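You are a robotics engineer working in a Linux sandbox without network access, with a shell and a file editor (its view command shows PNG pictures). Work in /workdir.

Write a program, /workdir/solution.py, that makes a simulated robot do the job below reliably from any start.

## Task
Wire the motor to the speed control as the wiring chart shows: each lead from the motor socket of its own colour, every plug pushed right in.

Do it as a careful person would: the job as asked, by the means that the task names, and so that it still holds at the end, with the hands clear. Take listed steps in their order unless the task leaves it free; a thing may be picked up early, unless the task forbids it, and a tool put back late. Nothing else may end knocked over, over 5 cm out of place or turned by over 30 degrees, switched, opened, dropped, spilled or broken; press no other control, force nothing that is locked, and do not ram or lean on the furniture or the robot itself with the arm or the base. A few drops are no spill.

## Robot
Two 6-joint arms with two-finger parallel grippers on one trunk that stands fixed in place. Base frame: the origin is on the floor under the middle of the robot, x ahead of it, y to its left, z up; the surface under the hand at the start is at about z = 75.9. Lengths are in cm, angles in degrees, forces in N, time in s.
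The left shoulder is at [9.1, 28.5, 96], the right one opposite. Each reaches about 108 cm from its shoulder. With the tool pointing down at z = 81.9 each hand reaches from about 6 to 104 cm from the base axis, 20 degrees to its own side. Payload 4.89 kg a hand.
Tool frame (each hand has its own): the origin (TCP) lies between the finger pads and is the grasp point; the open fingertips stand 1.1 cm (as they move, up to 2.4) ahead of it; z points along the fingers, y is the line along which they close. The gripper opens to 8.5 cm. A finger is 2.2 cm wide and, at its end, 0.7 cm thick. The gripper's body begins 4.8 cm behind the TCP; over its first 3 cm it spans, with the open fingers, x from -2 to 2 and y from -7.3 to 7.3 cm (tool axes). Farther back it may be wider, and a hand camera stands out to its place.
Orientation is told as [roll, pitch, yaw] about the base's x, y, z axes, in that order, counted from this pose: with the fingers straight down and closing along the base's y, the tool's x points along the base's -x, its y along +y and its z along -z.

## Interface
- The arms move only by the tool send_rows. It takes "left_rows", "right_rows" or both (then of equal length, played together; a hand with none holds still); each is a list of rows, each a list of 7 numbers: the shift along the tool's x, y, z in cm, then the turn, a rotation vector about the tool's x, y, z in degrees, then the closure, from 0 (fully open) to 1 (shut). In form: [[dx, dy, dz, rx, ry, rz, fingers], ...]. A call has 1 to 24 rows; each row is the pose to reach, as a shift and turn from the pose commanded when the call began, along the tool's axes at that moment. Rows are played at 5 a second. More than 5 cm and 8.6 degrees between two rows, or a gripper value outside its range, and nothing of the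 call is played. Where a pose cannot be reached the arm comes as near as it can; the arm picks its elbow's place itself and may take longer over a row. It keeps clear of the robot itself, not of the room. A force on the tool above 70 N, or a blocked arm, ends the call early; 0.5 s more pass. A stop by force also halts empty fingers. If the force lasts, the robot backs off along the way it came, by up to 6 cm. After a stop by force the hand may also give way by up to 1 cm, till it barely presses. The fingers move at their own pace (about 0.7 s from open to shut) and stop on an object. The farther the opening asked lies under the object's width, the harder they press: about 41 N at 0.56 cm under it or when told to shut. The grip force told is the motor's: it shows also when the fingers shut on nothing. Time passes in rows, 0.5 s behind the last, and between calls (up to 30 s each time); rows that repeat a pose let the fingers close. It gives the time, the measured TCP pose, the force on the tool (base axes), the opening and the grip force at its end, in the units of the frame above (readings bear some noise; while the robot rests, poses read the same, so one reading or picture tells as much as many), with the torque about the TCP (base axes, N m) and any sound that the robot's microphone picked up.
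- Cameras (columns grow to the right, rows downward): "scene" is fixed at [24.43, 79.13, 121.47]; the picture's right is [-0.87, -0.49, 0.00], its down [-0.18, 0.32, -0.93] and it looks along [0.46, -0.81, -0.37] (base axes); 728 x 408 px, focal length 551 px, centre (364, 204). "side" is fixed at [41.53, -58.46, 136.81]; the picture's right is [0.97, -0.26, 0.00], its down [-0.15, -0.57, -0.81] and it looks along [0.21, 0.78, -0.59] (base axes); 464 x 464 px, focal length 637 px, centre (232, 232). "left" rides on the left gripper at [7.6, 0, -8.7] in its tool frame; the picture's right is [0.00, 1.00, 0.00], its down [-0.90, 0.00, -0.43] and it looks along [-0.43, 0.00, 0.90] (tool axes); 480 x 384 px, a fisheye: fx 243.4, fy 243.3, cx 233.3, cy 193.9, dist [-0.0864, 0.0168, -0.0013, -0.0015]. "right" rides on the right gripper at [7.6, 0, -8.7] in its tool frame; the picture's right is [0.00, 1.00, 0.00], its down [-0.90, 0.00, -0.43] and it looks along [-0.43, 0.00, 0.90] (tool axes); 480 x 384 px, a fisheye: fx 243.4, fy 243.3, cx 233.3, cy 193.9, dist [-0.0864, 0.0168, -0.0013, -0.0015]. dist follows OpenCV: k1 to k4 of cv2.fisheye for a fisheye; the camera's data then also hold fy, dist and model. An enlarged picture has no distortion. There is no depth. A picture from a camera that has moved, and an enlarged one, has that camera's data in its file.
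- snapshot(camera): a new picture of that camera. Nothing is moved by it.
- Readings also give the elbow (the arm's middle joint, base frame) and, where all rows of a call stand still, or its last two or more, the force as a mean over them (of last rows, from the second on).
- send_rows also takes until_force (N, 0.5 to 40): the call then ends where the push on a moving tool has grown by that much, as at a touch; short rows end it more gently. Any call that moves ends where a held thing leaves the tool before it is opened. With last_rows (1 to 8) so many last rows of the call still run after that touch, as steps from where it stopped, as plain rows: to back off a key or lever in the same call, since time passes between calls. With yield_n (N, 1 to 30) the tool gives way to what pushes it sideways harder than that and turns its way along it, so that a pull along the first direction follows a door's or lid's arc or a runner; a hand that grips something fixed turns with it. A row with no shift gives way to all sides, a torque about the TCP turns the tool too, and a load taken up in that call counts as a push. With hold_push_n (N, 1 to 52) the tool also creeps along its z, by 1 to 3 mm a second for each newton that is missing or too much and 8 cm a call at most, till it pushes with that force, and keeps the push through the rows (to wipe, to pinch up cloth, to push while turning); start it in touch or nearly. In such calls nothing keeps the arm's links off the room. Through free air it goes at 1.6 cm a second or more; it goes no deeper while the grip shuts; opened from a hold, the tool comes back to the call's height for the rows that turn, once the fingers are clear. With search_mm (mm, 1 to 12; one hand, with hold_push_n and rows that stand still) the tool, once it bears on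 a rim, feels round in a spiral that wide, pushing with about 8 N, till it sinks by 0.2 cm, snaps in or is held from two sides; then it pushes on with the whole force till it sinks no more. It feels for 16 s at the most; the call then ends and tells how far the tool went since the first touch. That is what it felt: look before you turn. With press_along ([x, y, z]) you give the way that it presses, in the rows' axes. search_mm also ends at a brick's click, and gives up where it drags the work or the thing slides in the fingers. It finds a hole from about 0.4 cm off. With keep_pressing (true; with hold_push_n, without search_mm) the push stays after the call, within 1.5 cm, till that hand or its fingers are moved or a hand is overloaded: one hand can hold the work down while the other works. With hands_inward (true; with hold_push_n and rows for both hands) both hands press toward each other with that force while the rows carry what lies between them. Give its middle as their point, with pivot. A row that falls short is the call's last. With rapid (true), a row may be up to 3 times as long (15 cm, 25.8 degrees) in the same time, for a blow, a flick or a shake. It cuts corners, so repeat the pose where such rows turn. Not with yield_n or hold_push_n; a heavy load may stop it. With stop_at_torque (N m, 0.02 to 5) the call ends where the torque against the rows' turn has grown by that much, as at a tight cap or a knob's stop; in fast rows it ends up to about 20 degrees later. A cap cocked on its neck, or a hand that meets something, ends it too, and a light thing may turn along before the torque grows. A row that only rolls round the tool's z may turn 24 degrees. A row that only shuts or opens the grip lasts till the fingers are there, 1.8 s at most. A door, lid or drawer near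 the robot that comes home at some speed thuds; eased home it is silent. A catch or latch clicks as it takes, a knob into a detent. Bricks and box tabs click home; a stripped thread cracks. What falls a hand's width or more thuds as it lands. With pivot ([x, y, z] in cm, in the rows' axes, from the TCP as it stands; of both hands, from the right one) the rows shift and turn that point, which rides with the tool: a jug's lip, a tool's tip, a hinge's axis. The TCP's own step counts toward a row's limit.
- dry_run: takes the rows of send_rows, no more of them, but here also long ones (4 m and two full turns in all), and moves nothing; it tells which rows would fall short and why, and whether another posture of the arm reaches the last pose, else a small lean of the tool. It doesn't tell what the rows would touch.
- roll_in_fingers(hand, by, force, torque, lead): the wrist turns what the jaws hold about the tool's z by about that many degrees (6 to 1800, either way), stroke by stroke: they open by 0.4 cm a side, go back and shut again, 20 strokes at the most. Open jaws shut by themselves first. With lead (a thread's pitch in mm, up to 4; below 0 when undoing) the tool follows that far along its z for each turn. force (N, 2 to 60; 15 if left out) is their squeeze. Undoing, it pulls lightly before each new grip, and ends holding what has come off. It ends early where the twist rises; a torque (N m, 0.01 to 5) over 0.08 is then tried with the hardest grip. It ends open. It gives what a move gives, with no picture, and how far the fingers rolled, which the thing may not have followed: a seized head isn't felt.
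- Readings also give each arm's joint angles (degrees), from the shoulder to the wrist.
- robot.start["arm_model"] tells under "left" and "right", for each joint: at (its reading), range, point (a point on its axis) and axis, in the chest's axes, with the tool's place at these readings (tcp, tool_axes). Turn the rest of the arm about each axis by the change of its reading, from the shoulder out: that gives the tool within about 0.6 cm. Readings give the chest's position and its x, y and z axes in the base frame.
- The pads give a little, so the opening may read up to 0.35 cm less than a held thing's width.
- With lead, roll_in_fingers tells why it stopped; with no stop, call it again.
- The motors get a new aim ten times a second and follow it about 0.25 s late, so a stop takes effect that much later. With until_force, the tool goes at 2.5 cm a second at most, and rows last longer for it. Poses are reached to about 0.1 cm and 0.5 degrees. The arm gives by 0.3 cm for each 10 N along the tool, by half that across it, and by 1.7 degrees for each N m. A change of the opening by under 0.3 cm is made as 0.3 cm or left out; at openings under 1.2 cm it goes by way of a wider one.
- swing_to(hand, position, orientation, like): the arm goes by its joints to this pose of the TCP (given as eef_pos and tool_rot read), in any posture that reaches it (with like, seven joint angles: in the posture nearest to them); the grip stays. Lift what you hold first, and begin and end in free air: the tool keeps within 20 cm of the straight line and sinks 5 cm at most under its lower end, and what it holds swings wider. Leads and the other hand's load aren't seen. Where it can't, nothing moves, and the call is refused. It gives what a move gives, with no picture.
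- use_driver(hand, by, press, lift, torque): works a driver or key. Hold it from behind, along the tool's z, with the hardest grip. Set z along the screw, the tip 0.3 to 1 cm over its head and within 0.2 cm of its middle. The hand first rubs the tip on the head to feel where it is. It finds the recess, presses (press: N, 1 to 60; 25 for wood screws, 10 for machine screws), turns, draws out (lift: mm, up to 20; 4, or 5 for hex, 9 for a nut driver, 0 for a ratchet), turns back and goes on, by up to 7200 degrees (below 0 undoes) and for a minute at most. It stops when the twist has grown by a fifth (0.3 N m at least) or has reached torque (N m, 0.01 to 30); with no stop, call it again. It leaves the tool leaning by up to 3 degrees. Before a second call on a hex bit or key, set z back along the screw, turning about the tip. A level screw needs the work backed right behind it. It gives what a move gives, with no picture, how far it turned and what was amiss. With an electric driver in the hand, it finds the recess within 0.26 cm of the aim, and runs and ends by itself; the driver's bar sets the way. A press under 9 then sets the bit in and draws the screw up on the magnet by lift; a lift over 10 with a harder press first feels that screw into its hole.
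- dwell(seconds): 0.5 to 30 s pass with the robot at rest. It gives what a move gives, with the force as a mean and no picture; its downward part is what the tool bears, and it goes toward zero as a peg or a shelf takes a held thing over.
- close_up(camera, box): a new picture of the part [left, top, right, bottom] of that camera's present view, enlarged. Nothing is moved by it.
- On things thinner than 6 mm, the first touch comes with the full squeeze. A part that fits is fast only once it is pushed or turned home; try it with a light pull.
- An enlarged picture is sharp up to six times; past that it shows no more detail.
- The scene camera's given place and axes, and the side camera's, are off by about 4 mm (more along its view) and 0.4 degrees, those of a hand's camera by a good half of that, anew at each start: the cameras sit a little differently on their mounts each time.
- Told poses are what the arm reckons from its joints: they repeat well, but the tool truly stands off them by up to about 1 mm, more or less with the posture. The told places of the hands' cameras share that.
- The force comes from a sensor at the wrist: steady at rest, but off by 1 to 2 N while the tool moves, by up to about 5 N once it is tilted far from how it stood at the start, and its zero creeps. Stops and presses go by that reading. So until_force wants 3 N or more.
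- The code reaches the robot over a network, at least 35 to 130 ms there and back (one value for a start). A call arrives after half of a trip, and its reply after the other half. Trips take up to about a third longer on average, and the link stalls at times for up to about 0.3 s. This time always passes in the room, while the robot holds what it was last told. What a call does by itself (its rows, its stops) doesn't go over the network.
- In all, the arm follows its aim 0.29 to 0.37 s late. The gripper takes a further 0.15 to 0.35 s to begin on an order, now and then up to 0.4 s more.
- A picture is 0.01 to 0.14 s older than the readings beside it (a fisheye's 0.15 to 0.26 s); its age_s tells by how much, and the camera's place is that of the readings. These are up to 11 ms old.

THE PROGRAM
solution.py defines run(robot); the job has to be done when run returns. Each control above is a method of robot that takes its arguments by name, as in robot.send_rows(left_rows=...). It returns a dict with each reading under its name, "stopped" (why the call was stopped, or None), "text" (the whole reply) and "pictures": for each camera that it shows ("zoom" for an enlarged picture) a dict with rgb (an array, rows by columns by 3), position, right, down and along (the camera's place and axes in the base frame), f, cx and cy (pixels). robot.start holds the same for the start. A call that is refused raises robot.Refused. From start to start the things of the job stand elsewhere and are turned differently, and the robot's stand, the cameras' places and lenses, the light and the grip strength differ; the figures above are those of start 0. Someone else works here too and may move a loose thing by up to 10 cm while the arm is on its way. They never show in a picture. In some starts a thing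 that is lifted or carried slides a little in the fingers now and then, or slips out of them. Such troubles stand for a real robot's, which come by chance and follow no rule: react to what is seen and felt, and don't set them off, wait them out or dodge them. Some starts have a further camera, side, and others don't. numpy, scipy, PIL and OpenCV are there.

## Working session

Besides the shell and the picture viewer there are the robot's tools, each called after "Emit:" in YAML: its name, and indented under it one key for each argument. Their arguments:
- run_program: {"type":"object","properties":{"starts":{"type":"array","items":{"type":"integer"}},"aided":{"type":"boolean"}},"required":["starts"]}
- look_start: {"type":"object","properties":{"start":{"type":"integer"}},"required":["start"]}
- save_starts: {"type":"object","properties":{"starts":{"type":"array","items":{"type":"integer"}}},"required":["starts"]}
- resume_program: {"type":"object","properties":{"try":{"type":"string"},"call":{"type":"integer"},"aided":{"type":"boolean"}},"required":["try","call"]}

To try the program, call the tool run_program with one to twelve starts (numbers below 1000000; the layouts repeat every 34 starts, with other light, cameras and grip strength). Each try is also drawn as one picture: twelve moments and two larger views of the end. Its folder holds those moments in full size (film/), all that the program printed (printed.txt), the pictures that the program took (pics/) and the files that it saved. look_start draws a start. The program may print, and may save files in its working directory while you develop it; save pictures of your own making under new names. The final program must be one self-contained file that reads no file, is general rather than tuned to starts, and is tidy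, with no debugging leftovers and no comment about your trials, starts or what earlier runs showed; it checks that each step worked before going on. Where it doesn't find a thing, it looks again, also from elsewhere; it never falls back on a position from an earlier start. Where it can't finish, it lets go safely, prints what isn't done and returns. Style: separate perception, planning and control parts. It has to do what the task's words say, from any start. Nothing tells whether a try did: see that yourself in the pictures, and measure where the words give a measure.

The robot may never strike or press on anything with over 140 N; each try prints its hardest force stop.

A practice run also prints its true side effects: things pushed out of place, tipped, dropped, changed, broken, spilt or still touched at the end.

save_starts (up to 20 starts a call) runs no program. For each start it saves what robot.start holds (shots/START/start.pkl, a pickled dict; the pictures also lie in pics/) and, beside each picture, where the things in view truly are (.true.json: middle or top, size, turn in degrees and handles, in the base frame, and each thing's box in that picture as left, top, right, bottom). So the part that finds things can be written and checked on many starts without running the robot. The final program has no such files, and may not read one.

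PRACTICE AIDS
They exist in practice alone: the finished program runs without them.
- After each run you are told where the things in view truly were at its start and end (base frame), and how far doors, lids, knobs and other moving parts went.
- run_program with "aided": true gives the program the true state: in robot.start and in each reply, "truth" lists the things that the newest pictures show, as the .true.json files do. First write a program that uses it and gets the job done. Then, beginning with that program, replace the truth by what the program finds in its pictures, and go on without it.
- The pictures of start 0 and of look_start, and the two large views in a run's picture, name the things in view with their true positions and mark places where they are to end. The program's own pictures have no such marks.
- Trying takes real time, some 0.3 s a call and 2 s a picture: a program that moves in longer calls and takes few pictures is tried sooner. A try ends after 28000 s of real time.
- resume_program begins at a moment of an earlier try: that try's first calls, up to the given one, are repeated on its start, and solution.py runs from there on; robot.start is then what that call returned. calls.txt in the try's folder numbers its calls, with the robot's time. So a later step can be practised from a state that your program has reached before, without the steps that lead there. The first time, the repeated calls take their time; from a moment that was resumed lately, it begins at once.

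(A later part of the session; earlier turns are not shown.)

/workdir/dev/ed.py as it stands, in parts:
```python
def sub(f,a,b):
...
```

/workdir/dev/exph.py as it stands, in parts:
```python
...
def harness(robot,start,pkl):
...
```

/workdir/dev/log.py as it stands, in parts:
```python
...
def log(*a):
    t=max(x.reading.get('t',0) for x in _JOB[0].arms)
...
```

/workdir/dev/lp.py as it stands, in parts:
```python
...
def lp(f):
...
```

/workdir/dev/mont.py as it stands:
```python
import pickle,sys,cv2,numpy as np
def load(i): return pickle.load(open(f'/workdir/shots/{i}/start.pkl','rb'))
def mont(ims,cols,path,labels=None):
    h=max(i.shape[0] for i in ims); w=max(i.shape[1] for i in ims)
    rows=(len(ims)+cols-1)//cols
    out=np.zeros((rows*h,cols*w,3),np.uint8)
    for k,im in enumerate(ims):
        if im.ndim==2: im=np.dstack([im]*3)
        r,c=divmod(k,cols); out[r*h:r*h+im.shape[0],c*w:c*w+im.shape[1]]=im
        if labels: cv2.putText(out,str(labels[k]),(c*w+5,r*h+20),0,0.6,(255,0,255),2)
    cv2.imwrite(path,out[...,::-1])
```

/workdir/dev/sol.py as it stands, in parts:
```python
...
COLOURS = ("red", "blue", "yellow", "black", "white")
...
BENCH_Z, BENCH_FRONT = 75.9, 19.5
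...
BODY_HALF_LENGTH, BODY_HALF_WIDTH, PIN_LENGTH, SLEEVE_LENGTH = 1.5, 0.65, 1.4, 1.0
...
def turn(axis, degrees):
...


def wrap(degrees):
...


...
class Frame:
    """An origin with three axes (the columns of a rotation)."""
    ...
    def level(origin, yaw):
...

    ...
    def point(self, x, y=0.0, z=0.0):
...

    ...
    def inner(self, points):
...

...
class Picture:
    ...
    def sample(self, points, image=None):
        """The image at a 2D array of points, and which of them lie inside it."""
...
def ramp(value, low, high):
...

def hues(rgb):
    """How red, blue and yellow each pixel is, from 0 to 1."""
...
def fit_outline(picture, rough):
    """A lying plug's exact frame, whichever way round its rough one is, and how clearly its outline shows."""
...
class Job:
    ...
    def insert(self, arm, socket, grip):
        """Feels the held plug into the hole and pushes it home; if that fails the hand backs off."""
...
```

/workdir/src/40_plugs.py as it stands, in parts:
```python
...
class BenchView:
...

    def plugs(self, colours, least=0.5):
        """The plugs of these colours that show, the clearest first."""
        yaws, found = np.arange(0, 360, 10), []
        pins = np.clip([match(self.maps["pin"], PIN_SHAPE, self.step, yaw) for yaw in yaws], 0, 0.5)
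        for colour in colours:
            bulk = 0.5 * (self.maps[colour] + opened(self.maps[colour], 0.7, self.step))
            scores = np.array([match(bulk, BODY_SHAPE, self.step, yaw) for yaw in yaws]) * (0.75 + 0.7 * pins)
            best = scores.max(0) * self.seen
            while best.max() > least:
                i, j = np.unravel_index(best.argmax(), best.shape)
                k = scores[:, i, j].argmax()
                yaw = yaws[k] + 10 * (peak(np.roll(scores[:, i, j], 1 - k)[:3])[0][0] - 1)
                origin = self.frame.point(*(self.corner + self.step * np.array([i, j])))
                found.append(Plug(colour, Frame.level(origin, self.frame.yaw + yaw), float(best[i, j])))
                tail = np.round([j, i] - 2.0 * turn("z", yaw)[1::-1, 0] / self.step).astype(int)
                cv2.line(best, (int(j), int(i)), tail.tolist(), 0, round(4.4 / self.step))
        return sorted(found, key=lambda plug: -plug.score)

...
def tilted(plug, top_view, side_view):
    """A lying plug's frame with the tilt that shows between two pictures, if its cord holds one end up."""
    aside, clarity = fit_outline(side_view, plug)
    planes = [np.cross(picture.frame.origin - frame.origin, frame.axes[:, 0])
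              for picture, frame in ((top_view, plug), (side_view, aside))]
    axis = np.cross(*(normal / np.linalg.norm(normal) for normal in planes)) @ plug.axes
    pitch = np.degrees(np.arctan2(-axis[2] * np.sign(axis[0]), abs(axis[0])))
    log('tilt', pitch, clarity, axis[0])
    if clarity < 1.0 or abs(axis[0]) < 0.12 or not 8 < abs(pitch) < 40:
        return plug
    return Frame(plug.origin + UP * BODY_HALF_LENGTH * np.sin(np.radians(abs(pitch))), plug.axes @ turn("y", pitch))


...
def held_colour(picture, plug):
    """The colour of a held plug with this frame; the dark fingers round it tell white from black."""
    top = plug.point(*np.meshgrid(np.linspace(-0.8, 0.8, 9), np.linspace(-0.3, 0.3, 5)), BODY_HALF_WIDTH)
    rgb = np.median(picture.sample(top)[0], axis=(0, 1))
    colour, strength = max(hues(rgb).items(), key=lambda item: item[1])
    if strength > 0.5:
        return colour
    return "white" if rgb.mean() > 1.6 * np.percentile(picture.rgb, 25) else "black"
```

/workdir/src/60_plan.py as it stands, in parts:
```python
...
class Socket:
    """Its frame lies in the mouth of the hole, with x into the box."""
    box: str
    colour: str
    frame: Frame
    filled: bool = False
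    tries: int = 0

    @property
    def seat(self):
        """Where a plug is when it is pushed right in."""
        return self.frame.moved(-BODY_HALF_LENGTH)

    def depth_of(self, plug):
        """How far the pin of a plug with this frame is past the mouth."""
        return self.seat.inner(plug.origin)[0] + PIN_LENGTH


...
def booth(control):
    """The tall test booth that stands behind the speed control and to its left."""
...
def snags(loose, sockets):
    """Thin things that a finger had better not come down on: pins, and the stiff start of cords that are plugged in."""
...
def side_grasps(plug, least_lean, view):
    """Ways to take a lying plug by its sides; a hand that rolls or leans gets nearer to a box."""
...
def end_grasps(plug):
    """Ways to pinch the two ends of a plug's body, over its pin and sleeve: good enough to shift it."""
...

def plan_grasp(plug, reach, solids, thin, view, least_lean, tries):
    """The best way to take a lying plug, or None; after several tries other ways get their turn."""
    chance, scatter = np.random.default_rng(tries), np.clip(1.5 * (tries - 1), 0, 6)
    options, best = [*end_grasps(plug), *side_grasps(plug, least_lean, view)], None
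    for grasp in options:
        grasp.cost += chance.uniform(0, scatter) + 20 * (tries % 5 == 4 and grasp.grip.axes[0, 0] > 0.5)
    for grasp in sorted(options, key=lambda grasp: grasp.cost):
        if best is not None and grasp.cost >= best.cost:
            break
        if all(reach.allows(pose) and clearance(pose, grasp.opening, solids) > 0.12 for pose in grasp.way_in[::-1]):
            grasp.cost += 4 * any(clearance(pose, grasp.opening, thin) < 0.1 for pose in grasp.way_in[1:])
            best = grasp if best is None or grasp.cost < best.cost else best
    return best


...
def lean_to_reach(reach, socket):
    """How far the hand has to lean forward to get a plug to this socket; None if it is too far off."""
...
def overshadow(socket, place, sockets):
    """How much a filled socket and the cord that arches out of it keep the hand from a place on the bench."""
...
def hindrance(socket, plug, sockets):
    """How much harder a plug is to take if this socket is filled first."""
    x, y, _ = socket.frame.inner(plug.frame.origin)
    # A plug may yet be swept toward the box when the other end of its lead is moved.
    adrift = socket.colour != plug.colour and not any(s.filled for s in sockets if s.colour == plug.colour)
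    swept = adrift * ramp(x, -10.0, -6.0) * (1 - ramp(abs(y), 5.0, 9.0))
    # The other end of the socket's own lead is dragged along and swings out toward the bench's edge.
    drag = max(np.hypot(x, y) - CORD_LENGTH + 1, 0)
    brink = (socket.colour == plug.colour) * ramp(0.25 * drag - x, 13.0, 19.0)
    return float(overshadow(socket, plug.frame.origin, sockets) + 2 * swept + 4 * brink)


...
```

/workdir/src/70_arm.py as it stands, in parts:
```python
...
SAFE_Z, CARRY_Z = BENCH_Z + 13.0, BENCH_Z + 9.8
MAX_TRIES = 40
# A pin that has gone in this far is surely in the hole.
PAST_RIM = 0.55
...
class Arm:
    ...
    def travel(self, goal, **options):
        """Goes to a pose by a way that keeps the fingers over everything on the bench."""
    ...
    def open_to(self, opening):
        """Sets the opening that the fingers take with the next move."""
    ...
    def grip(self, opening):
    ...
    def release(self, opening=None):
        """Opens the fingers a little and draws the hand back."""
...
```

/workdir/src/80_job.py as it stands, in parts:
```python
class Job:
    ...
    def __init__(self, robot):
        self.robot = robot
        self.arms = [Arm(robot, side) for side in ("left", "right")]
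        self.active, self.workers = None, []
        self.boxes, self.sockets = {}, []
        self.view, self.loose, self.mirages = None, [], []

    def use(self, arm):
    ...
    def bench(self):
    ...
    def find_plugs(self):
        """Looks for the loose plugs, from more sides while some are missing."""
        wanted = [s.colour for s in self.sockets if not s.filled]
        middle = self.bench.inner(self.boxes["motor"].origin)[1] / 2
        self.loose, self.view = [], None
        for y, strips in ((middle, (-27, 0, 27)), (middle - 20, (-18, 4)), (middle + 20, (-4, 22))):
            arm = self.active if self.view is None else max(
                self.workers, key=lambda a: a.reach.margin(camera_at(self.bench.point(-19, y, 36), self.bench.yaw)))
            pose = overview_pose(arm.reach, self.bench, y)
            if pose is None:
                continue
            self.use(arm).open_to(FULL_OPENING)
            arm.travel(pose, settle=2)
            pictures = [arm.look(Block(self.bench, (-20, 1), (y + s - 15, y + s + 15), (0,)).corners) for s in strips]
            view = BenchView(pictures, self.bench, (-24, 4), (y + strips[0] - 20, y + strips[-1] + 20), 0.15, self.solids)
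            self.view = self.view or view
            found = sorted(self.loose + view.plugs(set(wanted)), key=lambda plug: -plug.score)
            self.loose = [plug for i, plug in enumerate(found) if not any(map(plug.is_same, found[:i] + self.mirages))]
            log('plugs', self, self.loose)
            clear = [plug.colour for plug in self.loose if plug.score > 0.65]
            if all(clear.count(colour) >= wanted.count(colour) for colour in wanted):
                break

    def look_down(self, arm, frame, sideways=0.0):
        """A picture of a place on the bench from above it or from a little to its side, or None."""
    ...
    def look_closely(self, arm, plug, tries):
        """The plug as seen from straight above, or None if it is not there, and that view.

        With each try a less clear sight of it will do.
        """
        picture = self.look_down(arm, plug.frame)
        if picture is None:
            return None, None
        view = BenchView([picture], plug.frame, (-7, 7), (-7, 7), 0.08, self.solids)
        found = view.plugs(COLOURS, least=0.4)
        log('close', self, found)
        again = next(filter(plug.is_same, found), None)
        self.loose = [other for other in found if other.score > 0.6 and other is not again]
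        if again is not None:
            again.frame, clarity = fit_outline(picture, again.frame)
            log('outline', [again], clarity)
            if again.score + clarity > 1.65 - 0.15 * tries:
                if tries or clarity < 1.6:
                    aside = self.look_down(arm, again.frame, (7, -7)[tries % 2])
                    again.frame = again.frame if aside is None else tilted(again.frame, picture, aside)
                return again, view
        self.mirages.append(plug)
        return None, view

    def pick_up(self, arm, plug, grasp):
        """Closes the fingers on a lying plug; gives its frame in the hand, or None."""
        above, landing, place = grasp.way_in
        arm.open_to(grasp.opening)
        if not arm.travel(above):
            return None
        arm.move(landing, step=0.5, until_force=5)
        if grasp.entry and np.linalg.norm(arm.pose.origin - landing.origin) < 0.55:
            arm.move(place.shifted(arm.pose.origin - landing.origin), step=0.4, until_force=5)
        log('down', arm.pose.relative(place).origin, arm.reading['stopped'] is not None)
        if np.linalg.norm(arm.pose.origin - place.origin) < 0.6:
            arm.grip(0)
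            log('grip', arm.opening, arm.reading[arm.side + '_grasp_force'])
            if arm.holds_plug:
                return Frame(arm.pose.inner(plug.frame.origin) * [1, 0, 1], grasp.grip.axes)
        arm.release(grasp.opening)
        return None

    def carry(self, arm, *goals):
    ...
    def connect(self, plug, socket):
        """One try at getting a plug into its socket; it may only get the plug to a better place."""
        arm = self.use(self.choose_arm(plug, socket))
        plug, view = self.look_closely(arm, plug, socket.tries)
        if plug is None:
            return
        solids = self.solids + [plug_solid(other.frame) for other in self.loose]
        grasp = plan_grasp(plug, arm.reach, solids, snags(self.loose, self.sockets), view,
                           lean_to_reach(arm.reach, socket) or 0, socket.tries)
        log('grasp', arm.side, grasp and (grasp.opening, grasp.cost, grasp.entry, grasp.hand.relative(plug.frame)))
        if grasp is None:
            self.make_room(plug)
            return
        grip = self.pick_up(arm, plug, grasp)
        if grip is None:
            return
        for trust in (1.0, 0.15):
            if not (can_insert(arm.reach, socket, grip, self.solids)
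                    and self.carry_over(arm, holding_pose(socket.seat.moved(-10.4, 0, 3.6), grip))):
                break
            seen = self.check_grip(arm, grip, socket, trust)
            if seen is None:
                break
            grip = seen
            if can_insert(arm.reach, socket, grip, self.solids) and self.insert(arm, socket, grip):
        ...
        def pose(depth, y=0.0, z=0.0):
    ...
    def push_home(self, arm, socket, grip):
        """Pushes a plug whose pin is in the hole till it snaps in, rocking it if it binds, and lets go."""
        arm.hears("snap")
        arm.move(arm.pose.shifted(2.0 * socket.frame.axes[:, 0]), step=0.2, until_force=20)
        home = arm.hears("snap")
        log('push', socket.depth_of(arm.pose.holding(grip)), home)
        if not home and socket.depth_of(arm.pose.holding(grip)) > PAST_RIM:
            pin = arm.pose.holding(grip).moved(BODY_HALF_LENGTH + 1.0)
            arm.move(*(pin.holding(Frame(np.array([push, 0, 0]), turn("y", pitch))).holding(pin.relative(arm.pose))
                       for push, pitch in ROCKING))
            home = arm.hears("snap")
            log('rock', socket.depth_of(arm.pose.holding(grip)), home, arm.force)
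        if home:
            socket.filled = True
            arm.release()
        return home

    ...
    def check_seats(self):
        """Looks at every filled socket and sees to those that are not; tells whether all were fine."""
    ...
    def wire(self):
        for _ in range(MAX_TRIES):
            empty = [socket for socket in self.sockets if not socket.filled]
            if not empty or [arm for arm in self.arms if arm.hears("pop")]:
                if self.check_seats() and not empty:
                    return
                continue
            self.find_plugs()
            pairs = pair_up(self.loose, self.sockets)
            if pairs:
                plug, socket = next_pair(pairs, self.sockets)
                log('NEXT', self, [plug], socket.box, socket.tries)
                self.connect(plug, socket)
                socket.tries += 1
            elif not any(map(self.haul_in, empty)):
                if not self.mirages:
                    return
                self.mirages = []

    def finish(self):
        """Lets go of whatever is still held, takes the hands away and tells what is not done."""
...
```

View /workdir/v/a.png

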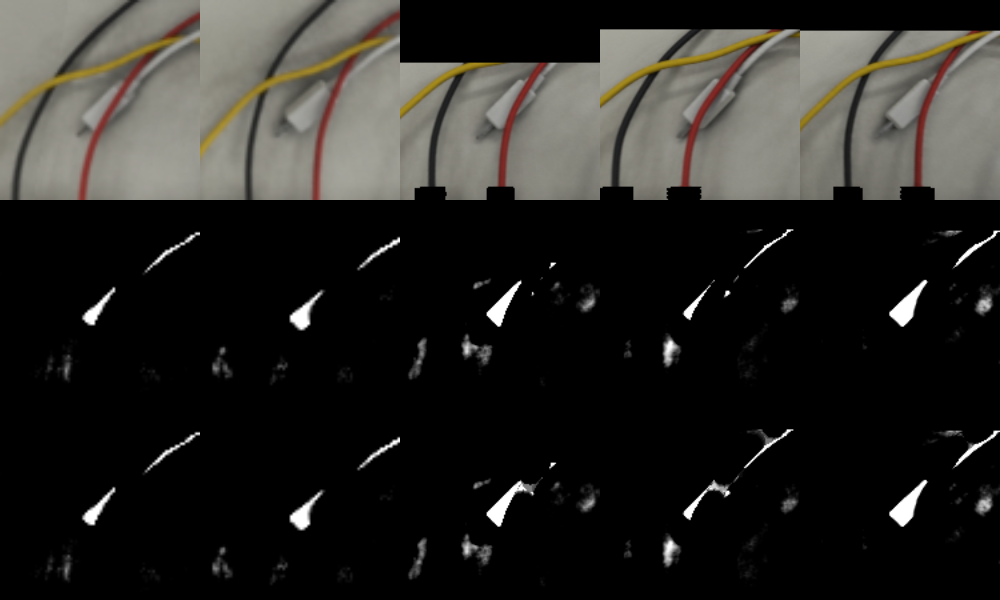

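```bash
cd /workdir; cat > /tmp/w77b.py <<'E'
import sys; sys.path.insert(0,'/workdir/dev')
from lp import *
for k in (115,116,117):
    p=lp(glob.glob('/workdir/runs/029_start77/%03d*.pkl'%k)[0]); b=p.boxes['control']
    print('truth',b.inner([57.9,32.4,76.8]).round(1))
    for x,y,a in ((-7,-25.5,-61),(-9.3,-21.8,123),(-8.2,-23,160),(-8.8,-22.4,-43),(-7.4,-24.3,-51)):
        f,c=fit_outline(p,Frame.level(b.point(x,y,0.65),b.yaw+a)); print(k,b.inner(f.origin).round(1),round(wrap(f.yaw-b.yaw)),round(c,2))
E
python3 /tmp/w77b.py; sed -n '/NEXT.*bla/,$p' runs/029_start122/log.txt | grep -v "plugs \|carry" | cut -c1-170 | tail -150 | head -100
```

```text
truth [ -8.6 -22.5   0.9]
115 [ -7.  -24.9   0.7] -61 0.7
115 [ -8.8 -22.5   0.7] -45 1.01
115 [ -8.9 -22.6   0.7] -32 1.01
115 [ -8.8 -22.5   0.7] -40 1.03
115 [ -7.  -24.8   0.7] -63 0.7
truth [ -8.6 -22.5   0.9]
116 [ -7.3 -25.4   0.7] 110 0.62
116 [ -8.7 -22.4   0.7] -45 1.01
116 [ -7.8 -22.9   0.7] -26 0.87
116 [ -8.6 -22.3   0.7] -37 1.05
116 [ -7.8 -23.1   0.7] -49 0.67
truth [ -8.6 -22.5   0.9]
117 [ -7.2 -24.8   0.7] -69 0.75
117 [ -8.8 -22.5   0.7] -45 1.12
117 [ -9.  -22.4   0.7] -32 1.01
117 [ -8.8 -22.5   0.7] -45 1.12
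117 [ -6.8 -24.7   0.7] -42 0.74
852 #153 close  [bla -18.0 4.8 14 1.02]
852 #153 outline [bla -18.0 4.9 17 1.02] 1.23
855 #154 tilt 9.37 1.40 -0.27
855 #154 grasp right [1.90 1.14 0 <[0.25 0.00 -2.22]|[-0.00 6.00 0.00]>]
862 #154 down [0.01 0.11 0.06] False
864 #154 grip 1.84 27.90
881 #161 NEXT  [bla -18.0 4.7 16 0.87] motor 4
889 #162 close  [bla -18.0 4.7 15 0.97]
889 #162 outline [bla -18.1 4.9 17 0.97] 1.25
892 #163 tilt -3.75 1.32 0.29
892 #163 grasp right [3.80 8.51 0.00 <[0.55 -0.00 -2.52]|[-7.00 0.00 -90.00]>]
903 #163 down [-0.09 -0.10 -0.42] True
905 #163 grip 2.99 27.40
905 #163 spot <[-15.50 4.94 0.65]|[0.00 0.00 17.69]>
921 #166 NEXT  [bla -15.4 4.9 9 0.72] motor 5
930 #167 close  [bla -15.5 4.8 8 1.04]
930 #167 outline [bla -15.6 5.0 10 1.04] 1.25
932 #168 tilt -18.53 1.33 0.27
932 #168 grasp left [1.90 1.11 0 <[0.25 -0.00 -2.22]|[0.00 0.00 0.00]>]
938 #168 down [0.06 0.03 -0.03] False
940 #168 grip 1.84 28.20
946 #171 NEXT  [bla -15.4 4.9 10 0.75] motor 6
949 #172 close  [bla -15.5 4.9 8 1.04]
949 #172 outline [bla -15.6 5.0 10 1.04] 1.23
952 #173 tilt 21.65 1.30 -0.29
952 #173 grasp left [2.40 0.80 0 <[0.70 0.00 -2.22]|[0.00 0.00 0.00]>]
958 #173 down [-0.02 -0.03 -0.01] False
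960 #173 grip 0.16 20.40
966 #176 NEXT  [red -11.4 -30.5 -59 0.99] motor 3
972 #177 close  [red -11.7 -30.3 -59 0.97]
972 #177 outline [red -11.7 -30.3 -57 0.97] 1.68
976 #178 tilt -2.58 1.46 0.30
976 #178 grasp left [2.40 0.23 0 <[0.25 -0.00 -2.22]|[0.00 0.00 0.00]>]
983 #178 down [0.01 -0.02 -0.02] False
985 #178 grip 1.31 28.40
992 #179 held [0.04 -0.02 0.03 -0.25] 1.11 False
999 #180 hole 0.04 1.17
1003 #180 probe 0 0.04 [0.50 0.00 -0.05] False
1003 #180   ! heard: snap
1005 #180 push 1.48 True
1011 #183 NEXT  [bla -15.6 5.2 9 0.75] motor 7
1014 #184 close  [bla -15.6 5.0 7 1.01]
1014 #184 outline [bla -15.7 5.2 9 1.01] 1.25
1017 #185 tilt -18.14 1.33 0.27
1017 #185 grasp left [2.40 0.95 0 <[0.25 -0.00 -2.22]|[-7.00 6.00 0.00]>]
1022 #185 down [-0.01 0.00 -0.01] False
1024 #185 grip 1.79 28.00
1030 #188 NEXT  [bla -20.1 2.8 -99 0.74] motor 8
1039 #189 close  [bla -15.5 5.2 10 1.04; bla -20.1 -3.2 -88 0.82; bla -20.2 3.3 -98 0.68; bla -20.1 9.4 92 0.49; bla -19.9 1.1 -78 0.43]
1039 #189 outline [bla -20.0 2.6 93 0.68] 1.05
1047 #190 tilt 10.45 0.83 -0.27
1047 #190 grasp right [2.40 0.82 0 <[0.70 0.00 -2.22]|[0.00 0.00 0.00]>]
1053 #190 down [-0.10 0.01 0.10] False
1055 #190 grip 0.32 27.80
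1062 #193 NEXT  [bla -15.2 5.4 10 0.75] motor 9
1071 #194 close  [bla -15.2 5.2 9 1.07]
1071 #194 outline [bla -15.3 5.3 11 1.07] 1.21
1074 #195 tilt -20.42 1.32 0.28
1074 #195 grasp left [3.80 8.06 0.00 <[0.30 -0.00 -2.52]|[-14.00 0.00 -90.00]>]
1082 #195 down [-0.04 0.04 -0.37] True
1084 #195 grip 0.00 18.00
1092 #198 NEXT  [bla -15.5 4.6 169 0.66] motor 10
1098 #199 close  [bla -14.5 4.8 0 1.03]
1098 #199 outline [bla -14.6 5.0 1 1.03] 1.27
1104 #200 tilt -8.75 1.25 0.28
1104 #200 grasp left [2.40 1.35 0 <[0.70 -0.00 -2.22]|[0.00 0.00 0.00]>]
1110 #200 down [-0.04 0.03 0.03] False
1112 #200 grip 1.84 28.50
1118 #203 NEXT  [bla -15.5 4.6 169 0.67] motor 11
1124 #204 close  [bla -14.5 4.9 0 1.02]
1124 #204 outline [bla -14.6 5.1 2 1.02] 1.25
1130 #205 tilt -19.50 1.40 0.28
1130 #205 grasp left [1.90 0.87 0 <[0.25 0.00 -2.22]|[-0.00 6.00 -0.00]>]
1136 #205 down [0.01 -0.06 0.01] False
1137 #205 grip 1.84 27.60
1143 #208 NEXT  [bla -14.6 5.2 1 0.70] motor 12
1147 #209 close  [bla -14.5 5.1 1 1.08]
1147 #209 outline [bla -14.5 5.2 4 1.08] 1.25
1150 #210 tilt -7.55 1.26 0.28
1150 #210 grasp left [2.40 0.91 0 <[0.25 0.00 -2.22]|[-7.00 0.00 0.00]>]
1156 #210 down [-0.02 0.03 0.05] False
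1158 #210 grip 1.79 28.00
1163 #213 NEXT  [bla -14.4 5.1 9 0.67] motor 13
1167 #214 close  [bla -14.5 5.2 2 0.93]
1167 #214 outline [bla -14.6 5.2 5 0.93] 1.24
1170 #215 tilt -21.09 1.38 0.27
1170 #215 grasp left [2.40 0.28 0 <[0.25 -0.00 -2.22]|[0.00 0.00 0.00]>]
1175 #215 down [-0.07 0.01 -0.01] False
1177 #215 grip 1.84 28.00
1183 #218 NEXT  [bla -14.4 5.2 8 0.67] motor 14
1186 #219 close  [bla -14.6 5.2 2 0.92]
1186 #219 outline [bla -14.6 5.4 7 0.92] 1.23
1189 #220 tilt -35.26 1.29 -0.28
1189 #220 grasp left [3.80 7.89 0.00 <[0.30 -0.00 -2.52]|[0.00 0.00 90.00]>]
1198 #220 down [-0.03 -0.13 -0.15] False
1200 #220 grip 0.00 22.40
1222 #227 NEXT  [bla -14.7 4.4 -5 0.83] motor 15
1225 #228 close  [bla -14.6 4.5 -5 0.95]
1225 #228 outline [bla -14.6 4.6 -2 0.95] 1.23
1228 #229 tilt -20.07 1.40 0.26
```

```bash
cd /workdir; for d in runs/01[4-9]* runs/02*; do awk -v d=$d '$3=="grip"{ if ($4>1.5 && $4<2.65) s=s" "$4; else if ($4<1.1) z=z" "$4; n++} END{ if (s!="" || z!="") print d, n, "odd:", s, " empty:", z}' $d/log.txt 2>/dev/null; done; sed -n '/#229 tilt/,$p' runs/029_start122/log.txt | grep -v "plugs \|carry" | cut -c1-150 | tail -50
```

```text
runs/014_start11 13 odd:   empty:  0.00
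runs/014_start19 36 odd:  2.12  empty:  0.83
runs/014_start7 13 odd:   empty:  0.00 0.00
runs/020_start57 17 odd:  1.79  empty:  0.00
runs/024_start85 37 odd:  1.80  empty:  0.28
runs/024_start86 16 odd:   empty:  0.30
runs/024_start88 39 odd:  1.72 1.68 1.76 1.68 1.79 1.72 1.68 1.64  empty:  0.00 0.00 0.00 0.00
runs/029_start122 35 odd:  1.84 1.79 1.84 1.89 1.84 1.84 1.79 1.84 1.84 1.79 1.84 1.84  empty:  0.16 0.32 0.00 0.00
runs/029_start73 20 odd:  1.84  empty: 
1228 #229 grasp left [2.40 0.92 0 <[-0.10 -0.00 -2.22]|[7.00 0.00 0.00]>]
1236 #229 down [0.10 -0.09 -0.00] False
1237 #229 grip 1.84 27.30
1243 #232 NEXT  [bla -14.4 4.8 0 0.74] motor 16
1246 #233 close  [bla -14.5 4.7 -1 0.98]
1246 #233 outline [bla -14.7 4.9 1 0.98] 1.22
1249 #234 tilt 18.11 1.26 -0.28
1249 #234 grasp left [2.40 0.69 0 <[0.25 -0.00 -2.22]|[-0.00 6.00 -0.00]>]
1255 #234 down [-0.04 -0.02 -0.02] False
1256 #234 grip 1.40 27.70
1275 #235 held [-0.23 0.09 -0.02 -8.32] 0.93 False
1277 #236 held [-0.16 0.17 -0.01 -3.95] 0.94 False
1279 #237 held [-0.19 0.11 -0.03 -3.54] 0.94 False
1286 #238 hole 0.05 1.01
1289 #238 probe 0 0.04 [-0.07 0.05 0.07] True
1293 #238 probe 0 0.18 [-0.06 0.07 0.09] True
1297 #238 probe 0 -0.10 [-0.02 0.07 -0.12] True
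1301 #238 probe 0 0.32 [0.00 0.04 0.28] True
1305 #238 probe 0.15 0.08 [-0.00 0.21 0.10] True
1308 #238 probe -0.15 0.08 [0.01 -0.03 0.03] True
1312 #238 probe 0 -0.25 [0.08 0.02 -0.18] True
1320 #239 held [0.49 -0.13 -0.66 -22.81] 0.98 False
1322 #240 held [0.50 -0.13 -0.65 -23.87] 1.05 False
1323 #241 held [0.41 -0.14 -0.58 -28.06] 1.15 False
1323 #241 spot <[-11.00 9.35 0.65]|[0.00 0.00 1.06]>
1354 #244 NEXT  [bla -11.4 4.6 -50 0.71] motor 17
1357 #245 close  [bla -11.4 4.4 -50 0.86]
1357 #245 outline [bla -11.3 4.3 -50 0.86] 1.19
1360 #246 tilt -16.87 1.52 0.30
1360 #246 grasp left [2.40 1.04 0 <[0.70 -0.00 -2.22]|[-0.00 6.00 0.00]>]
1366 #246 down [0.03 0.02 0.05] False
1368 #246 grip 1.31 27.30
1389 #247 held [0.07 0.05 0.08 -11.47] 0.86 True
1391 #248 held [-0.10 0.00 -0.03 11.91] 0.84 True
1393 #249 held [-0.47 0.01 0.03 19.48] 0.91 True
1393 #249 spot <[-11.00 10.28 0.65]|[0.00 0.00 -50.86]>
1424 #252 NEXT  [bla -11.6 9.9 -50 0.94] motor 18
1428 #253 close  [bla -11.6 10.0 -49 1.11]
1428 #253 outline [bla -11.7 10.1 -48 1.11] 1.88
1431 #254 tilt -2.65 1.63 -0.29
1431 #254 grasp left [2.40 0.30 0 <[0.25 -0.00 -2.22]|[0.00 0.00 0.00]>]
1437 #254 down [-0.00 -0.02 0.06] False
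1438 #254 grip 1.31 27.60
1461 #255 held [-0.13 0.00 0.04 -0.67] 1.06 False
1468 #256 hole 0.03 1.09
1472 #256 probe 0 0.04 [0.45 0.01 -0.03] False
1472 #256   ! heard: snap
1474 #256 push 1.36 True
1480 #257 seats control [[-0.03 1.20] [-0.06 1.17] [-0.03 1.24] [-0.02 1.23] [-0.05 1.11]]
1489 #258 seats motor [[-0.04 1.01] [-0.09 1.22] [-0.08 1.17] [0.01 1.19] [0.06 1.19]]
```

```bash
cd /workdir; cat dev/exph.py /tmp/e1.py; cat dev/build.py; grep -n "" runs/029_start122/calls.txt | awk 'NR<4'; grep -E " (101[01]|1008|1009)\.[0-9]" runs/029_start122/calls.txt | head; tail -3 runs/029_start77/calls.txt; grep -E " 7(4[5-9])\.[0-9]" runs/029_start77/calls.txt
```

```text
import pickle
def harness(robot,start,pkl):
    s=pickle.load(open(f'/workdir/shots/{start}/start.pkl','rb'))
    class R:
        Refused=robot.Refused
        def __getattr__(_,n): return getattr(robot,n)
    r=R(); r.start=s
    J=Job(r); d=pickle.load(open(pkl,'rb'))
    now=robot.dwell(seconds=0.5)
    for a in J.arms: a.reading=now; a.closure=1-min(a.opening/FULL_OPENING,1)
    J.boxes={k:Frame(*v) for k,v in d['boxes'].items()}
    J.sockets=[Socket(b,c,Frame(o,a),f) for b,c,o,a,f in d['sockets']]
    arm=[a for a in J.arms if a.side==d['side']][0]
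    rel=Frame(*d['told']).relative(Frame(d['origin'],d['axes']))
    arm.mount_error=np.concatenate([rel.origin,Rotation.from_matrix(rel.axes).as_rotvec(degrees=True)])
    J.workers=[arm]; J.active=arm
    import glob,os
    for f in sorted(glob.glob(os.path.dirname(pkl)+'/*.pkl'))[::-1]:
        e=pickle.load(open(f,'rb'))
        if e['side']!=arm.side:
            o=[a for a in J.arms if a.side==e['side']][0]; rel=Frame(*e['told']).relative(Frame(e['origin'],e['axes']))
            o.mount_error=np.concatenate([rel.origin,Rotation.from_matrix(rel.axes).as_rotvec(degrees=True)]); J.workers.append(o); break
    return J,arm
def st(J,arm,tag):
    p=J.bench.relative(arm.pose)
    print(tag,_fmt(p),'F',arm.force,'w',arm.opening,arm.reading[arm.side+'_grasp_force'],(arm.reading['stopped'] or '')[:60])
def run(robot):
    import os
    s,k,lay=(85,204,17) if 'start85' in os.getcwd() else (88,221,20)
    J,arm=harness(robot,lay,f'/workdir/runs/024_start{s}/{k}_look_closely.pkl')
    for a in J.arms: a.reach.obstacles=[booth(J.bench)]
    global MAX_TRIES; MAX_TRIES=8
    J.wire(); J.finish()
import glob,sys,re
t=''.join(open(f).read() for f in sorted(glob.glob('/workdir/src/*.py'))).rstrip()+'\n'
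clean=''.join(l for l in t.splitlines(True) if not re.match(r'\s*log\(',l))
open('/workdir/dev/sol.py','w').write(clean)
if sys.argv[1:]:
    for f in sys.argv[1:]: t+='\n\n'+open(f).read()
else: t=clean
open('/workdir/solution.py','w').write(t)
1:1 3.1 s send_rows
2:2 5.7 s send_rows
3:3 5.7 s close_up
513 1008.7 s send_rows
514 1011.0 s send_rows
515 1011.1 s close_up
516 1011.1 s close_up
517 1011.2 s close_up
382 757.8 s close_up
383 757.9 s close_up
384 760.7 s send_rows
370 745.5 s send_rows
371 745.6 s close_up
372 747.6 s send_rows
373 747.7 s close_up
374 749.8 s send_rows
375 749.9 s close_up
```

```bash
cd /workdir; cp -r src /tmp/src_v5; cat > /tmp/e.py <<'E'
import sys; sys.path.insert(0,'/workdir/dev')
from ed import sub
P,L,J,A='src/40_plugs.py','src/60_plan.py','src/80_job.py','src/70_arm.py'
sub(P,'''    """The colour of a held plug with this frame; the dark fingers round it tell white from black."""
    top = plug.point(*np.meshgrid(np.linspace(-0.8, 0.8, 9), np.linspace(-0.3, 0.3, 5)), BODY_HALF_WIDTH)
    rgb = np.median(picture.sample(top)[0], axis=(0, 1))
    colour, strength = max(hues(rgb).items(), key=lambda item: item[1])
    if strength > 0.5:
        return colour
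    return "white" if rgb.mean() > 1.6 * np.percentile(picture.rgb, 25) else "black"
''','''    """The colour of a held plug with this frame; the fingers may shade a part of it."""
    top = picture.sample(plug.point(*np.meshgrid(np.linspace(-2.4, 1.3, 30), np.linspace(-0.2, 0.2, 5)), 0.5))[0]
    colour, strength = max(hues(np.median(top, axis=(0, 1))).items(), key=lambda item: item[1])
    if strength > 0.5:
        return colour
    return "white" if np.percentile(top.mean(-1), 70) > 0.41 * np.percentile(picture.rgb.mean(-1), 85) else "black"
''')
sub(P,'not 8 < abs(pitch) < 40','not 10 < abs(pitch) < 40')
sub(L,'''    filled: bool = False
    tries: int = 0
''','''    filled: bool = False
    tries: int = 0
    plug_on_edge: bool = False
''')
sub(L,'''def plan_grasp(plug, reach, solids, thin, view, least_lean, tries):
    """The best way to take a lying plug, or None; after several tries other ways get their turn."""
    chance, scatter = np.random.default_rng(tries), np.clip(1.5 * (tries - 1), 0, 6)
    options, best = [*end_grasps(plug), *side_grasps(plug, least_lean, view)], None
    for grasp in options:
        grasp.cost += chance.uniform(0, scatter) + 20 * (tries % 5 == 4 and grasp.grip.axes[0, 0] > 0.5)
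''','''def plan_grasp(plug, socket, reach, solids, thin, view):
    """The best way to take a lying plug for its socket, or None; after several tries other ways get their turn.

    A plug that lies on an edge turns flat against the pads only if the hand is well rolled.
    """
    chance, scatter = np.random.default_rng(socket.tries), np.clip(1.5 * (socket.tries - 1), 0, 6)
    options, best = [*end_grasps(plug), *side_grasps(plug, lean_to_reach(reach, socket) or 0, view)], None
    for grasp in options:
        by_sides, rolled = grasp.grip.axes[0, 0] > 0.5, abs(grasp.hand.axes[2, 1]) > 0.3
        grasp.cost += chance.uniform(0, scatter) + 20 * (by_sides and socket.tries % 5 == 4)
        grasp.cost += 10 * (socket.plug_on_edge and not rolled)
''')
sub(L,'''    return float(overshadow(socket, plug.frame.origin, sockets) + 2 * swept + 4 * brink)
''','''    # Any cord that moves may push a plug off that lies right at the edge.
    teetering = ramp(-x, BENCH_FRONT - 1.9, BENCH_FRONT - 1.0)
    return float(overshadow(socket, plug.frame.origin, sockets) + 2 * swept + 4 * brink + 15 * teetering)
''')
sub(J,'''        self.view, self.loose, self.mirages = None, [], []
''','''        self.view, self.loose, self.mirages, self.misses = None, [], [], 0
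''')
sub(J,'''        """Looks for the loose plugs, from more sides while some are missing."""
''','''        """Looks for the loose plugs, from more sides while some are missing.

        Each time that none was found, a fainter likeness will do.
        """
''')
sub(J,'''            found = sorted(self.loose + view.plugs(set(wanted)), key=lambda plug: -plug.score)
''','''            found = [plug for plug in view.plugs(set(wanted), LIKENESS[self.misses])
                     if self.bench.inner(plug.frame.origin)[0] > -BENCH_FRONT - 0.3]
            found = sorted(self.loose + found, key=lambda plug: -plug.score)
''')
sub(J,'''        """The plug as seen from straight above, or None if it is not there, and that view.

        With each try a less clear sight of it will do.
        """
        picture = self.look_down(arm, plug.frame)
''','''        """The plug as seen from above, or None if it is not there, and that view.

        Later tries look past the cords over it from either side, and take a less clear sight of it.
        """
        side = (-1, 1)[tries % 2]
        picture = self.look_down(arm, plug.frame, 3 * side * (tries > 1))
''')
sub(J,"view.plugs(COLOURS, least=0.4)","view.plugs(COLOURS, 0.8 * LIKENESS[self.misses])")
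sub(J,"> 1.65 - 0.15 * tries:","> max(1.65 - 0.15 * tries, 1.2):")
sub(J,"again.frame, (7, -7)[tries % 2])","again.frame, -7 * side)")
sub(P,"def plugs(self, colours, least=0.5):","def plugs(self, colours, least):")
sub(J,'''        """Closes the fingers on a lying plug; gives its frame in the hand, or None."""
        above, landing, place = grasp.way_in
        arm.open_to(grasp.opening)
        if not arm.travel(above):
            return None
''','''        """Closes the fingers on a lying plug; gives its frame in the hand, or None."""
        above, landing, place = grasp.way_in
        arm.open_to(grasp.opening)
        if not arm.travel(above):
            return None
''')
sub(J,'''        if np.linalg.norm(arm.pose.origin - place.origin) < 0.6:
            arm.grip(0)
            log('grip', arm.opening, arm.reading[arm.side + '_grasp_force'])
            if arm.holds_plug:
                return Frame(arm.pose.inner(plug.frame.origin) * [1, 0, 1], grasp.grip.axes)
        arm.release(grasp.opening)
        return None
''','''        if np.linalg.norm(arm.pose.origin - place.origin) > 0.6:
            return None
        arm.grip(0)
        log('grip', arm.opening, arm.reading[arm.side + '_grasp_force'])
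        return Frame(arm.pose.inner(plug.frame.origin) * [1, 0, 1], grasp.grip.axes) if arm.holds_plug else None
''')
sub(J,'''        grasp = plan_grasp(plug, arm.reach, solids, snags(self.loose, self.sockets), view,
                           lean_to_reach(arm.reach, socket) or 0, socket.tries)
''','''        grasp = plan_grasp(plug, socket, arm.reach, solids, snags(self.loose, self.sockets), view)
''')
sub(J,'''        if grip is None:
            return
        for trust''','''        socket.plug_on_edge = grip is None and arm.closure == 1 and 1.5 < arm.opening < 2.0
        if grip is None:
            arm.release(grasp.opening)
            return
        for trust''')
sub(J,'''                if not self.mirages:
                    return
                self.mirages = []
''','''                self.mirages, self.misses = [], self.misses + 1
                if self.misses == len(LIKENESS):
                    break
        self.check_seats()
''')
sub(J,'''            socket.filled = True
            arm.release()
''','''            socket.filled, self.misses = True, 0
            arm.release()
''')
sub(A,'''MAX_TRIES = 40
''','''MAX_TRIES = 45
# How like a plug a thing must look, at first and after each search that found none.
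LIKENESS = (0.5, 0.36, 0.24, 0.18, 0.18)
''')
E
python3 /tmp/e.py && cat > /tmp/e1.py <<'E'
def run(robot):
    import os
    s,k,lay=(122,183,20) if 'start122' in os.getcwd() else (77,121,9)
    import glob
    J,arm=harness(robot,lay,glob.glob(f'/workdir/runs/029_start{s}/{k}_*.pkl')[0])
    for a in J.arms: a.reach.obstacles=[booth(J.bench)]
    global MAX_TRIES; MAX_TRIES=14
    J.wire(); J.finish()
E
python3 dev/build.py dev/log.py dev/exph.py /tmp/e1.py; python3 -c "import solution"; rm -f log.txt
```

```text
(no output)
```

Emit:
resume_program:
  try: "029_start77"
  call: 375

```text
start 77: the program ran to its end; ended at 900 s after 110 calls; force stops 0; side effects: none; picture: runs/030_start77/film.png
truly, at the start (base frame, cm): yellow patch lead middle [42.7, 37.5, 76.2]; yellow plug middle [28.7, 52.5, 76.5], turned 110.0 degrees; yellow plug middle [56.7, 22.5, 76.5], turned -8.0 degrees; white patch lead middle [37.1, 41.7, 76.2]; white plug middle [22.7, 56.3, 76.5], turned 119.0 degrees; white plug middle [51.4, 27.0, 76.5], turned -90.0 degrees; black patch lead middle [53.9, 36.9, 76.2]; black plug middle [39.0, 51.0, 76.5], turned 126.0 degrees; black plug middle [68.7, 22.7, 76.5], turned -41.0 degrees; blue patch lead middle [49.1, 48.9, 76.3]; blue plug middle [36.2, 64.6, 76.5], turned -156.0 degrees; blue plug middle [61.6, 32.7, 76.6], turned -49.0 degrees; red patch lead middle [53.5, 42.8, 76.3]; red plug middle [39.3, 57.6, 76.5], turned -162.0 degrees; red plug middle [67.9, 28.3, 76.5], turned -118.0 degrees; plain yoke clamp middle [31.0, 105.9, 76.3], turned 67.0 degrees
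truly, at the end (base frame, cm): yellow patch lead middle [52.9, 35.8, 78.5]; yellow plug middle [49.7, 51.0, 79.9], turned 138.0 degrees; yellow plug middle [68.5, 32.2, 79.9], turned -52.0 degrees; white patch lead middle [42.7, 42.2, 77.8]; white plug middle [42.0, 58.6, 79.9], turned 100.0 degrees; white plug middle [57.9, 32.4, 76.8], turned -1.0 degrees; black patch lead middle [52.0, 34.7, 77.8]; black plug middle [52.2, 48.4, 79.9], turned -44.0 degrees; black plug middle [65.9, 34.7, 79.9], turned -150.0 degrees; blue patch lead middle [44.4, 42.2, 77.7]; blue plug middle [44.6, 56.1, 79.9], turned -48.0 degrees; blue plug middle [58.3, 42.4, 79.9], turned 144.0 degrees; red patch lead middle [49.0, 38.5, 77.6]; red plug middle [47.1, 53.5, 79.9], turned -61.0 degrees; red plug middle [63.3, 37.2, 79.9], turned -163.0 degrees
truly, parts that move: meter switch turns from 0 (shut) to 90 (open) degrees: 0 at the start, 0 to 0 on the way, 0 at the end; red mains switch turns from 0 (shut) to 90 (open) degrees: 0 at the start, 0 to 0 on the way, 0 at the end
Not done: the white lead is not plugged into the motor box.
```

Emit:
resume_program:
  try: "029_start122"
  call: 517

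```text
start 122: the program ran to its end; ended at 1100 s after 47 calls; force stops 0; side effects: none; picture: runs/031_start122/film.png
truly, at the start (base frame, cm): yellow patch lead middle [67.1, 7.1, 76.2]; yellow plug middle [67.4, 27.6, 76.5], turned 67.0 degrees; yellow plug middle [66.7, -13.4, 76.5], turned -86.0 degrees; white patch lead middle [71.8, 15.5, 76.2]; white plug middle [73.3, 35.9, 76.5], turned 70.0 degrees; white plug middle [70.3, -5.0, 76.5], turned -98.0 degrees; black patch lead middle [76.6, 18.3, 76.2]; black plug middle [78.3, 38.7, 76.5], turned 128.0 degrees; black plug middle [73.7, -2.0, 76.5], turned -109.0 degrees; blue patch lead middle [76.6, 10.2, 76.3]; blue plug middle [74.3, 30.4, 76.5], turned 85.0 degrees; blue plug middle [76.8, -10.3, 76.5], turned -81.0 degrees; red patch lead middle [80.5, 3.6, 76.2]; red plug middle [80.0, 24.1, 76.5], turned 97.0 degrees; red plug middle [81.1, -16.9, 76.5], turned -94.0 degrees
truly, at the end (base frame, cm): yellow patch lead middle [72.7, 2.9, 78.3]; yellow plug middle [81.2, 15.9, 79.9], turned 129.0 degrees; yellow plug middle [81.2, -10.7, 79.9], turned 136.0 degrees; white patch lead middle [73.1, 13.8, 77.7]; white plug middle [81.2, 26.7, 79.9], turned 159.0 degrees; white plug middle [81.2, 0.1, 79.9], turned 174.0 degrees; black patch lead middle [76.5, -0.8, 78.9]; black plug middle [81.2, -7.1, 79.9], turned 91.0 degrees; black plug middle [81.2, 12.3, 79.9], turned -90.0 degrees; blue patch lead middle [71.2, 13.4, 77.8]; blue plug middle [81.2, 23.1, 79.9], turned 148.0 degrees; blue plug middle [81.2, 3.7, 79.9], turned 96.0 degrees; red patch lead middle [71.8, 7.8, 77.8]; red plug middle [81.2, 19.5, 79.9], turned -95.0 degrees; red plug middle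 [81.2, -3.5, 79.9], turned -8.0 degrees
truly, parts that move: meter switch turns from 0 (shut) to 90 (open) degrees: 0 at the start, 0 to 0 on the way, 0 at the end; red mains switch turns from 0 (shut) to 90 (open) degrees: 0 at the start, 0 to 0 on the way, 0 at the end
```

```bash
cd /workdir; cut -c1-170 runs/030_start77/log.txt; echo; cut -c1-170 runs/031_start122/log.txt | head -30
```

```text
752 #2 plugs  []
756 #4 plugs  []
760 #6 plugs  []
760 #6 haul white None
763 #9 plugs  []
767 #11 plugs  []
771 #13 plugs  []
771 #13 haul white None
774 #16 plugs  []
778 #18 plugs  [whi -8.1 -23.0 160 0.27]
782 #20 plugs  [whi -8.1 -23.0 160 0.27]
782 #20 NEXT  [whi -8.1 -23.0 160 0.27] motor 0
790 #21 close  [whi -8.7 -22.4 -49 0.32; whi -7.2 -24.1 -39 0.30; yel -4.5 -31.6 160 0.29; yel -10.7 -26.0 130 0.27; bla -6.1 -26.6 -8 0.25; yel -6.6 -30.8 151 0.24; yel 
790 #21 outline [whi -8.8 -22.5 -45 0.32] 1.22
798 #24 plugs  []
802 #26 plugs  []
806 #28 plugs  []
806 #28 haul white None
809 #31 plugs  []
813 #33 plugs  [whi -8.1 -23.0 160 0.25]
817 #35 plugs  [whi -8.1 -23.0 160 0.25; whi -4.2 6.7 0 0.18]
817 #35 NEXT  [whi -8.1 -23.0 160 0.25] motor 1
825 #36 close  [whi -9.1 -22.9 -27 0.32; whi -7.2 -24.1 -39 0.30; yel -4.4 -31.7 160 0.30; yel -10.7 -26.0 130 0.27; bla -6.4 -26.6 -9 0.26; yel -6.6 -30.9 169 0.25; yel 
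825 #36 outline [whi -8.8 -22.5 -39 0.32] 1.04
834 #39 plugs  []
837 #41 plugs  []
841 #43 plugs  [whi -4.2 6.7 0 0.18]
841 #43 NEXT  [whi -4.2 6.7 0 0.18] motor 2
844 #44 close  [bla -0.8 0.6 97 0.34; bla -0.8 4.4 96 0.30; blu -5.6 3.2 0 0.20; blu -10.9 2.5 -10 0.20; bla -0.7 6.7 90 0.17; bla -3.3 4.5 -168 0.15]
848 #47 plugs  []
851 #49 plugs  []
856 #51 plugs  []
856 #51 haul white None
859 #54 plugs  []
862 #56 plugs  [whi -8.1 -23.0 160 0.28]
867 #58 plugs  [whi -8.1 -23.0 160 0.28]
867 #58 NEXT  [whi -8.1 -23.0 160 0.28] motor 3
875 #59 close  [whi -6.9 -24.8 -50 0.29; yel -10.7 -25.6 130 0.26; bla -6.4 -26.3 -8 0.25; yel -11.8 -22.7 -80 0.24; yel -12.6 -17.0 90 0.23; whi -10.6 -22.2 160 0.23; bl
875 #59 outline [whi -7.1 -24.9 -54 0.29] 0.67
883 #62 plugs  []
887 #64 plugs  []
891 #66 plugs  []
891 #66 haul white None
894 #67 seats control [[-0.03 1.17] [-0.07 1.10] [-0.07 1.11] [-0.12 1.08] [-0.06 0.98]]
897 #68 seats motor [[-0.15 1.03] [-0.18 1.21] [-0.00 1.13] [-0.09 1.10]]

1013 #2 plugs  [bla -15.5 5.2 9 0.73; bla -5.3 -49.7 -6 0.54]
1013 #2 NEXT  [bla -15.5 5.2 9 0.73] motor 0
1017 #3 close  [bla -15.6 5.1 7 1.02]
1017 #3 outline [bla -15.7 5.2 9 1.02] 1.25
1019 #4 tilt 22.04 1.27 -0.28
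1019 #4 grasp left [2.40 0.00 0 <[0.25 -0.00 -2.22]|[0.00 0.00 0.00]>]
1025 #4 down [0.02 -0.05 0.07] False
1026 #4 grip 1.84 27.90
1032 #7 plugs  [bla -15.6 5.4 10 0.73; bla -4.9 -49.5 4 0.57]
1032 #7 NEXT  [bla -15.6 5.4 10 0.73] motor 1
1035 #8 close  [bla -15.7 5.2 8 1.06]
1035 #8 outline [bla -15.7 5.4 11 1.06] 1.26
1038 #9 tilt -18.85 1.32 0.28
1038 #9 grasp left [2.40 4.00 0 <[0.25 -0.00 -2.47]|[-20.00 0.00 -0.00]>]
1043 #9 down [0.02 0.04 -0.02] False
1045 #9 grip 1.40 27.60
1063 #9 carry True 1.36 None
1063 #10 held [-0.37 0.07 0.04 19.41] 1.04 False
1065 #10 carry True 1.36 None
1065 #11 held [-0.37 0.10 0.04 19.36] 1.05 False
1067 #11 carry True 1.36 None
1067 #12 held [-0.36 0.10 0.03 19.37] 1.02 False
1074 #12 carry True 1.36 None
1074 #13 hole 0.01 1.04
1077 #13 probe 0 0.04 [0.47 -0.01 0.12] False
1077 #13   ! heard: snap
1080 #13 push 1.35 True
1086 #14 seats control [[-0.00 1.16] [-0.04 1.18] [-0.14 1.24] [0.01 1.21] [-0.02 1.12]]
1095 #15 seats motor [[-0.09 0.96] [-0.10 1.06] [-0.12 1.17] [-0.04 1.20] [0.01 1.18]]
```

```bash
cd /workdir; cat > /tmp/e.py <<'E'
import sys; sys.path.insert(0,'/workdir/dev')
from ed import sub
P,L,J,A='src/40_plugs.py','src/60_plan.py','src/80_job.py','src/70_arm.py'
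sub(J,"> max(1.65 - 0.15 * tries, 1.2):","> max(1.65 - 0.15 * (tries + self.misses), 1.2):")
E
python3 /tmp/e.py; python3 dev/build.py dev/log.py dev/exph.py /tmp/e1.py
```

```text
(no output)
```

Emit:
resume_program:
  try: "029_start77"
  call: 375

```text
start 77: the program ran to its end; ended at 917 s after 113 calls; force stops 0; side effects: none; picture: runs/032_start77/film.png
truly, at the start (base frame, cm): yellow patch lead middle [42.7, 37.5, 76.2]; yellow plug middle [28.7, 52.5, 76.5], turned 110.0 degrees; yellow plug middle [56.7, 22.5, 76.5], turned -8.0 degrees; white patch lead middle [37.1, 41.7, 76.2]; white plug middle [22.7, 56.3, 76.5], turned 119.0 degrees; white plug middle [51.4, 27.0, 76.5], turned -90.0 degrees; black patch lead middle [53.9, 36.9, 76.2]; black plug middle [39.0, 51.0, 76.5], turned 126.0 degrees; black plug middle [68.7, 22.7, 76.5], turned -41.0 degrees; blue patch lead middle [49.1, 48.9, 76.3]; blue plug middle [36.2, 64.6, 76.5], turned -156.0 degrees; blue plug middle [61.6, 32.7, 76.6], turned -49.0 degrees; red patch lead middle [53.5, 42.8, 76.3]; red plug middle [39.3, 57.6, 76.5], turned -162.0 degrees; red plug middle [67.9, 28.3, 76.5], turned -118.0 degrees; plain yoke clamp middle [31.0, 105.9, 76.3], turned 67.0 degrees
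truly, at the end (base frame, cm): yellow patch lead middle [52.8, 35.9, 78.3]; yellow plug middle [49.7, 51.0, 79.9], turned 138.0 degrees; yellow plug middle [68.5, 32.2, 79.9], turned -51.0 degrees; white patch lead middle [45.3, 43.4, 78.7]; white plug middle [42.1, 58.6, 79.9], turned 140.0 degrees; white plug middle [60.9, 39.8, 79.9], turned 40.0 degrees; black patch lead middle [52.1, 34.6, 77.7]; black plug middle [52.2, 48.4, 79.9], turned -50.0 degrees; black plug middle [65.9, 34.7, 79.9], turned -149.0 degrees; blue patch lead middle [44.2, 42.5, 77.7]; blue plug middle [44.6, 56.1, 79.9], turned -49.0 degrees; blue plug middle [58.3, 42.4, 79.9], turned 145.0 degrees; red patch lead middle [50.1, 38.4, 78.2]; red plug middle [47.1, 53.5, 79.9], turned -57.0 degrees; red plug middle [63.4, 37.2, 79.9], turned -82.0 degrees
truly, parts that move: meter switch turns from 0 (shut) to 90 (open) degrees: 0 at the start, 0 to 0 on the way, 0 at the end; red mains switch turns from 0 (shut) to 90 (open) degrees: 0 at the start, 0 to 0 on the way, 0 at the end
```

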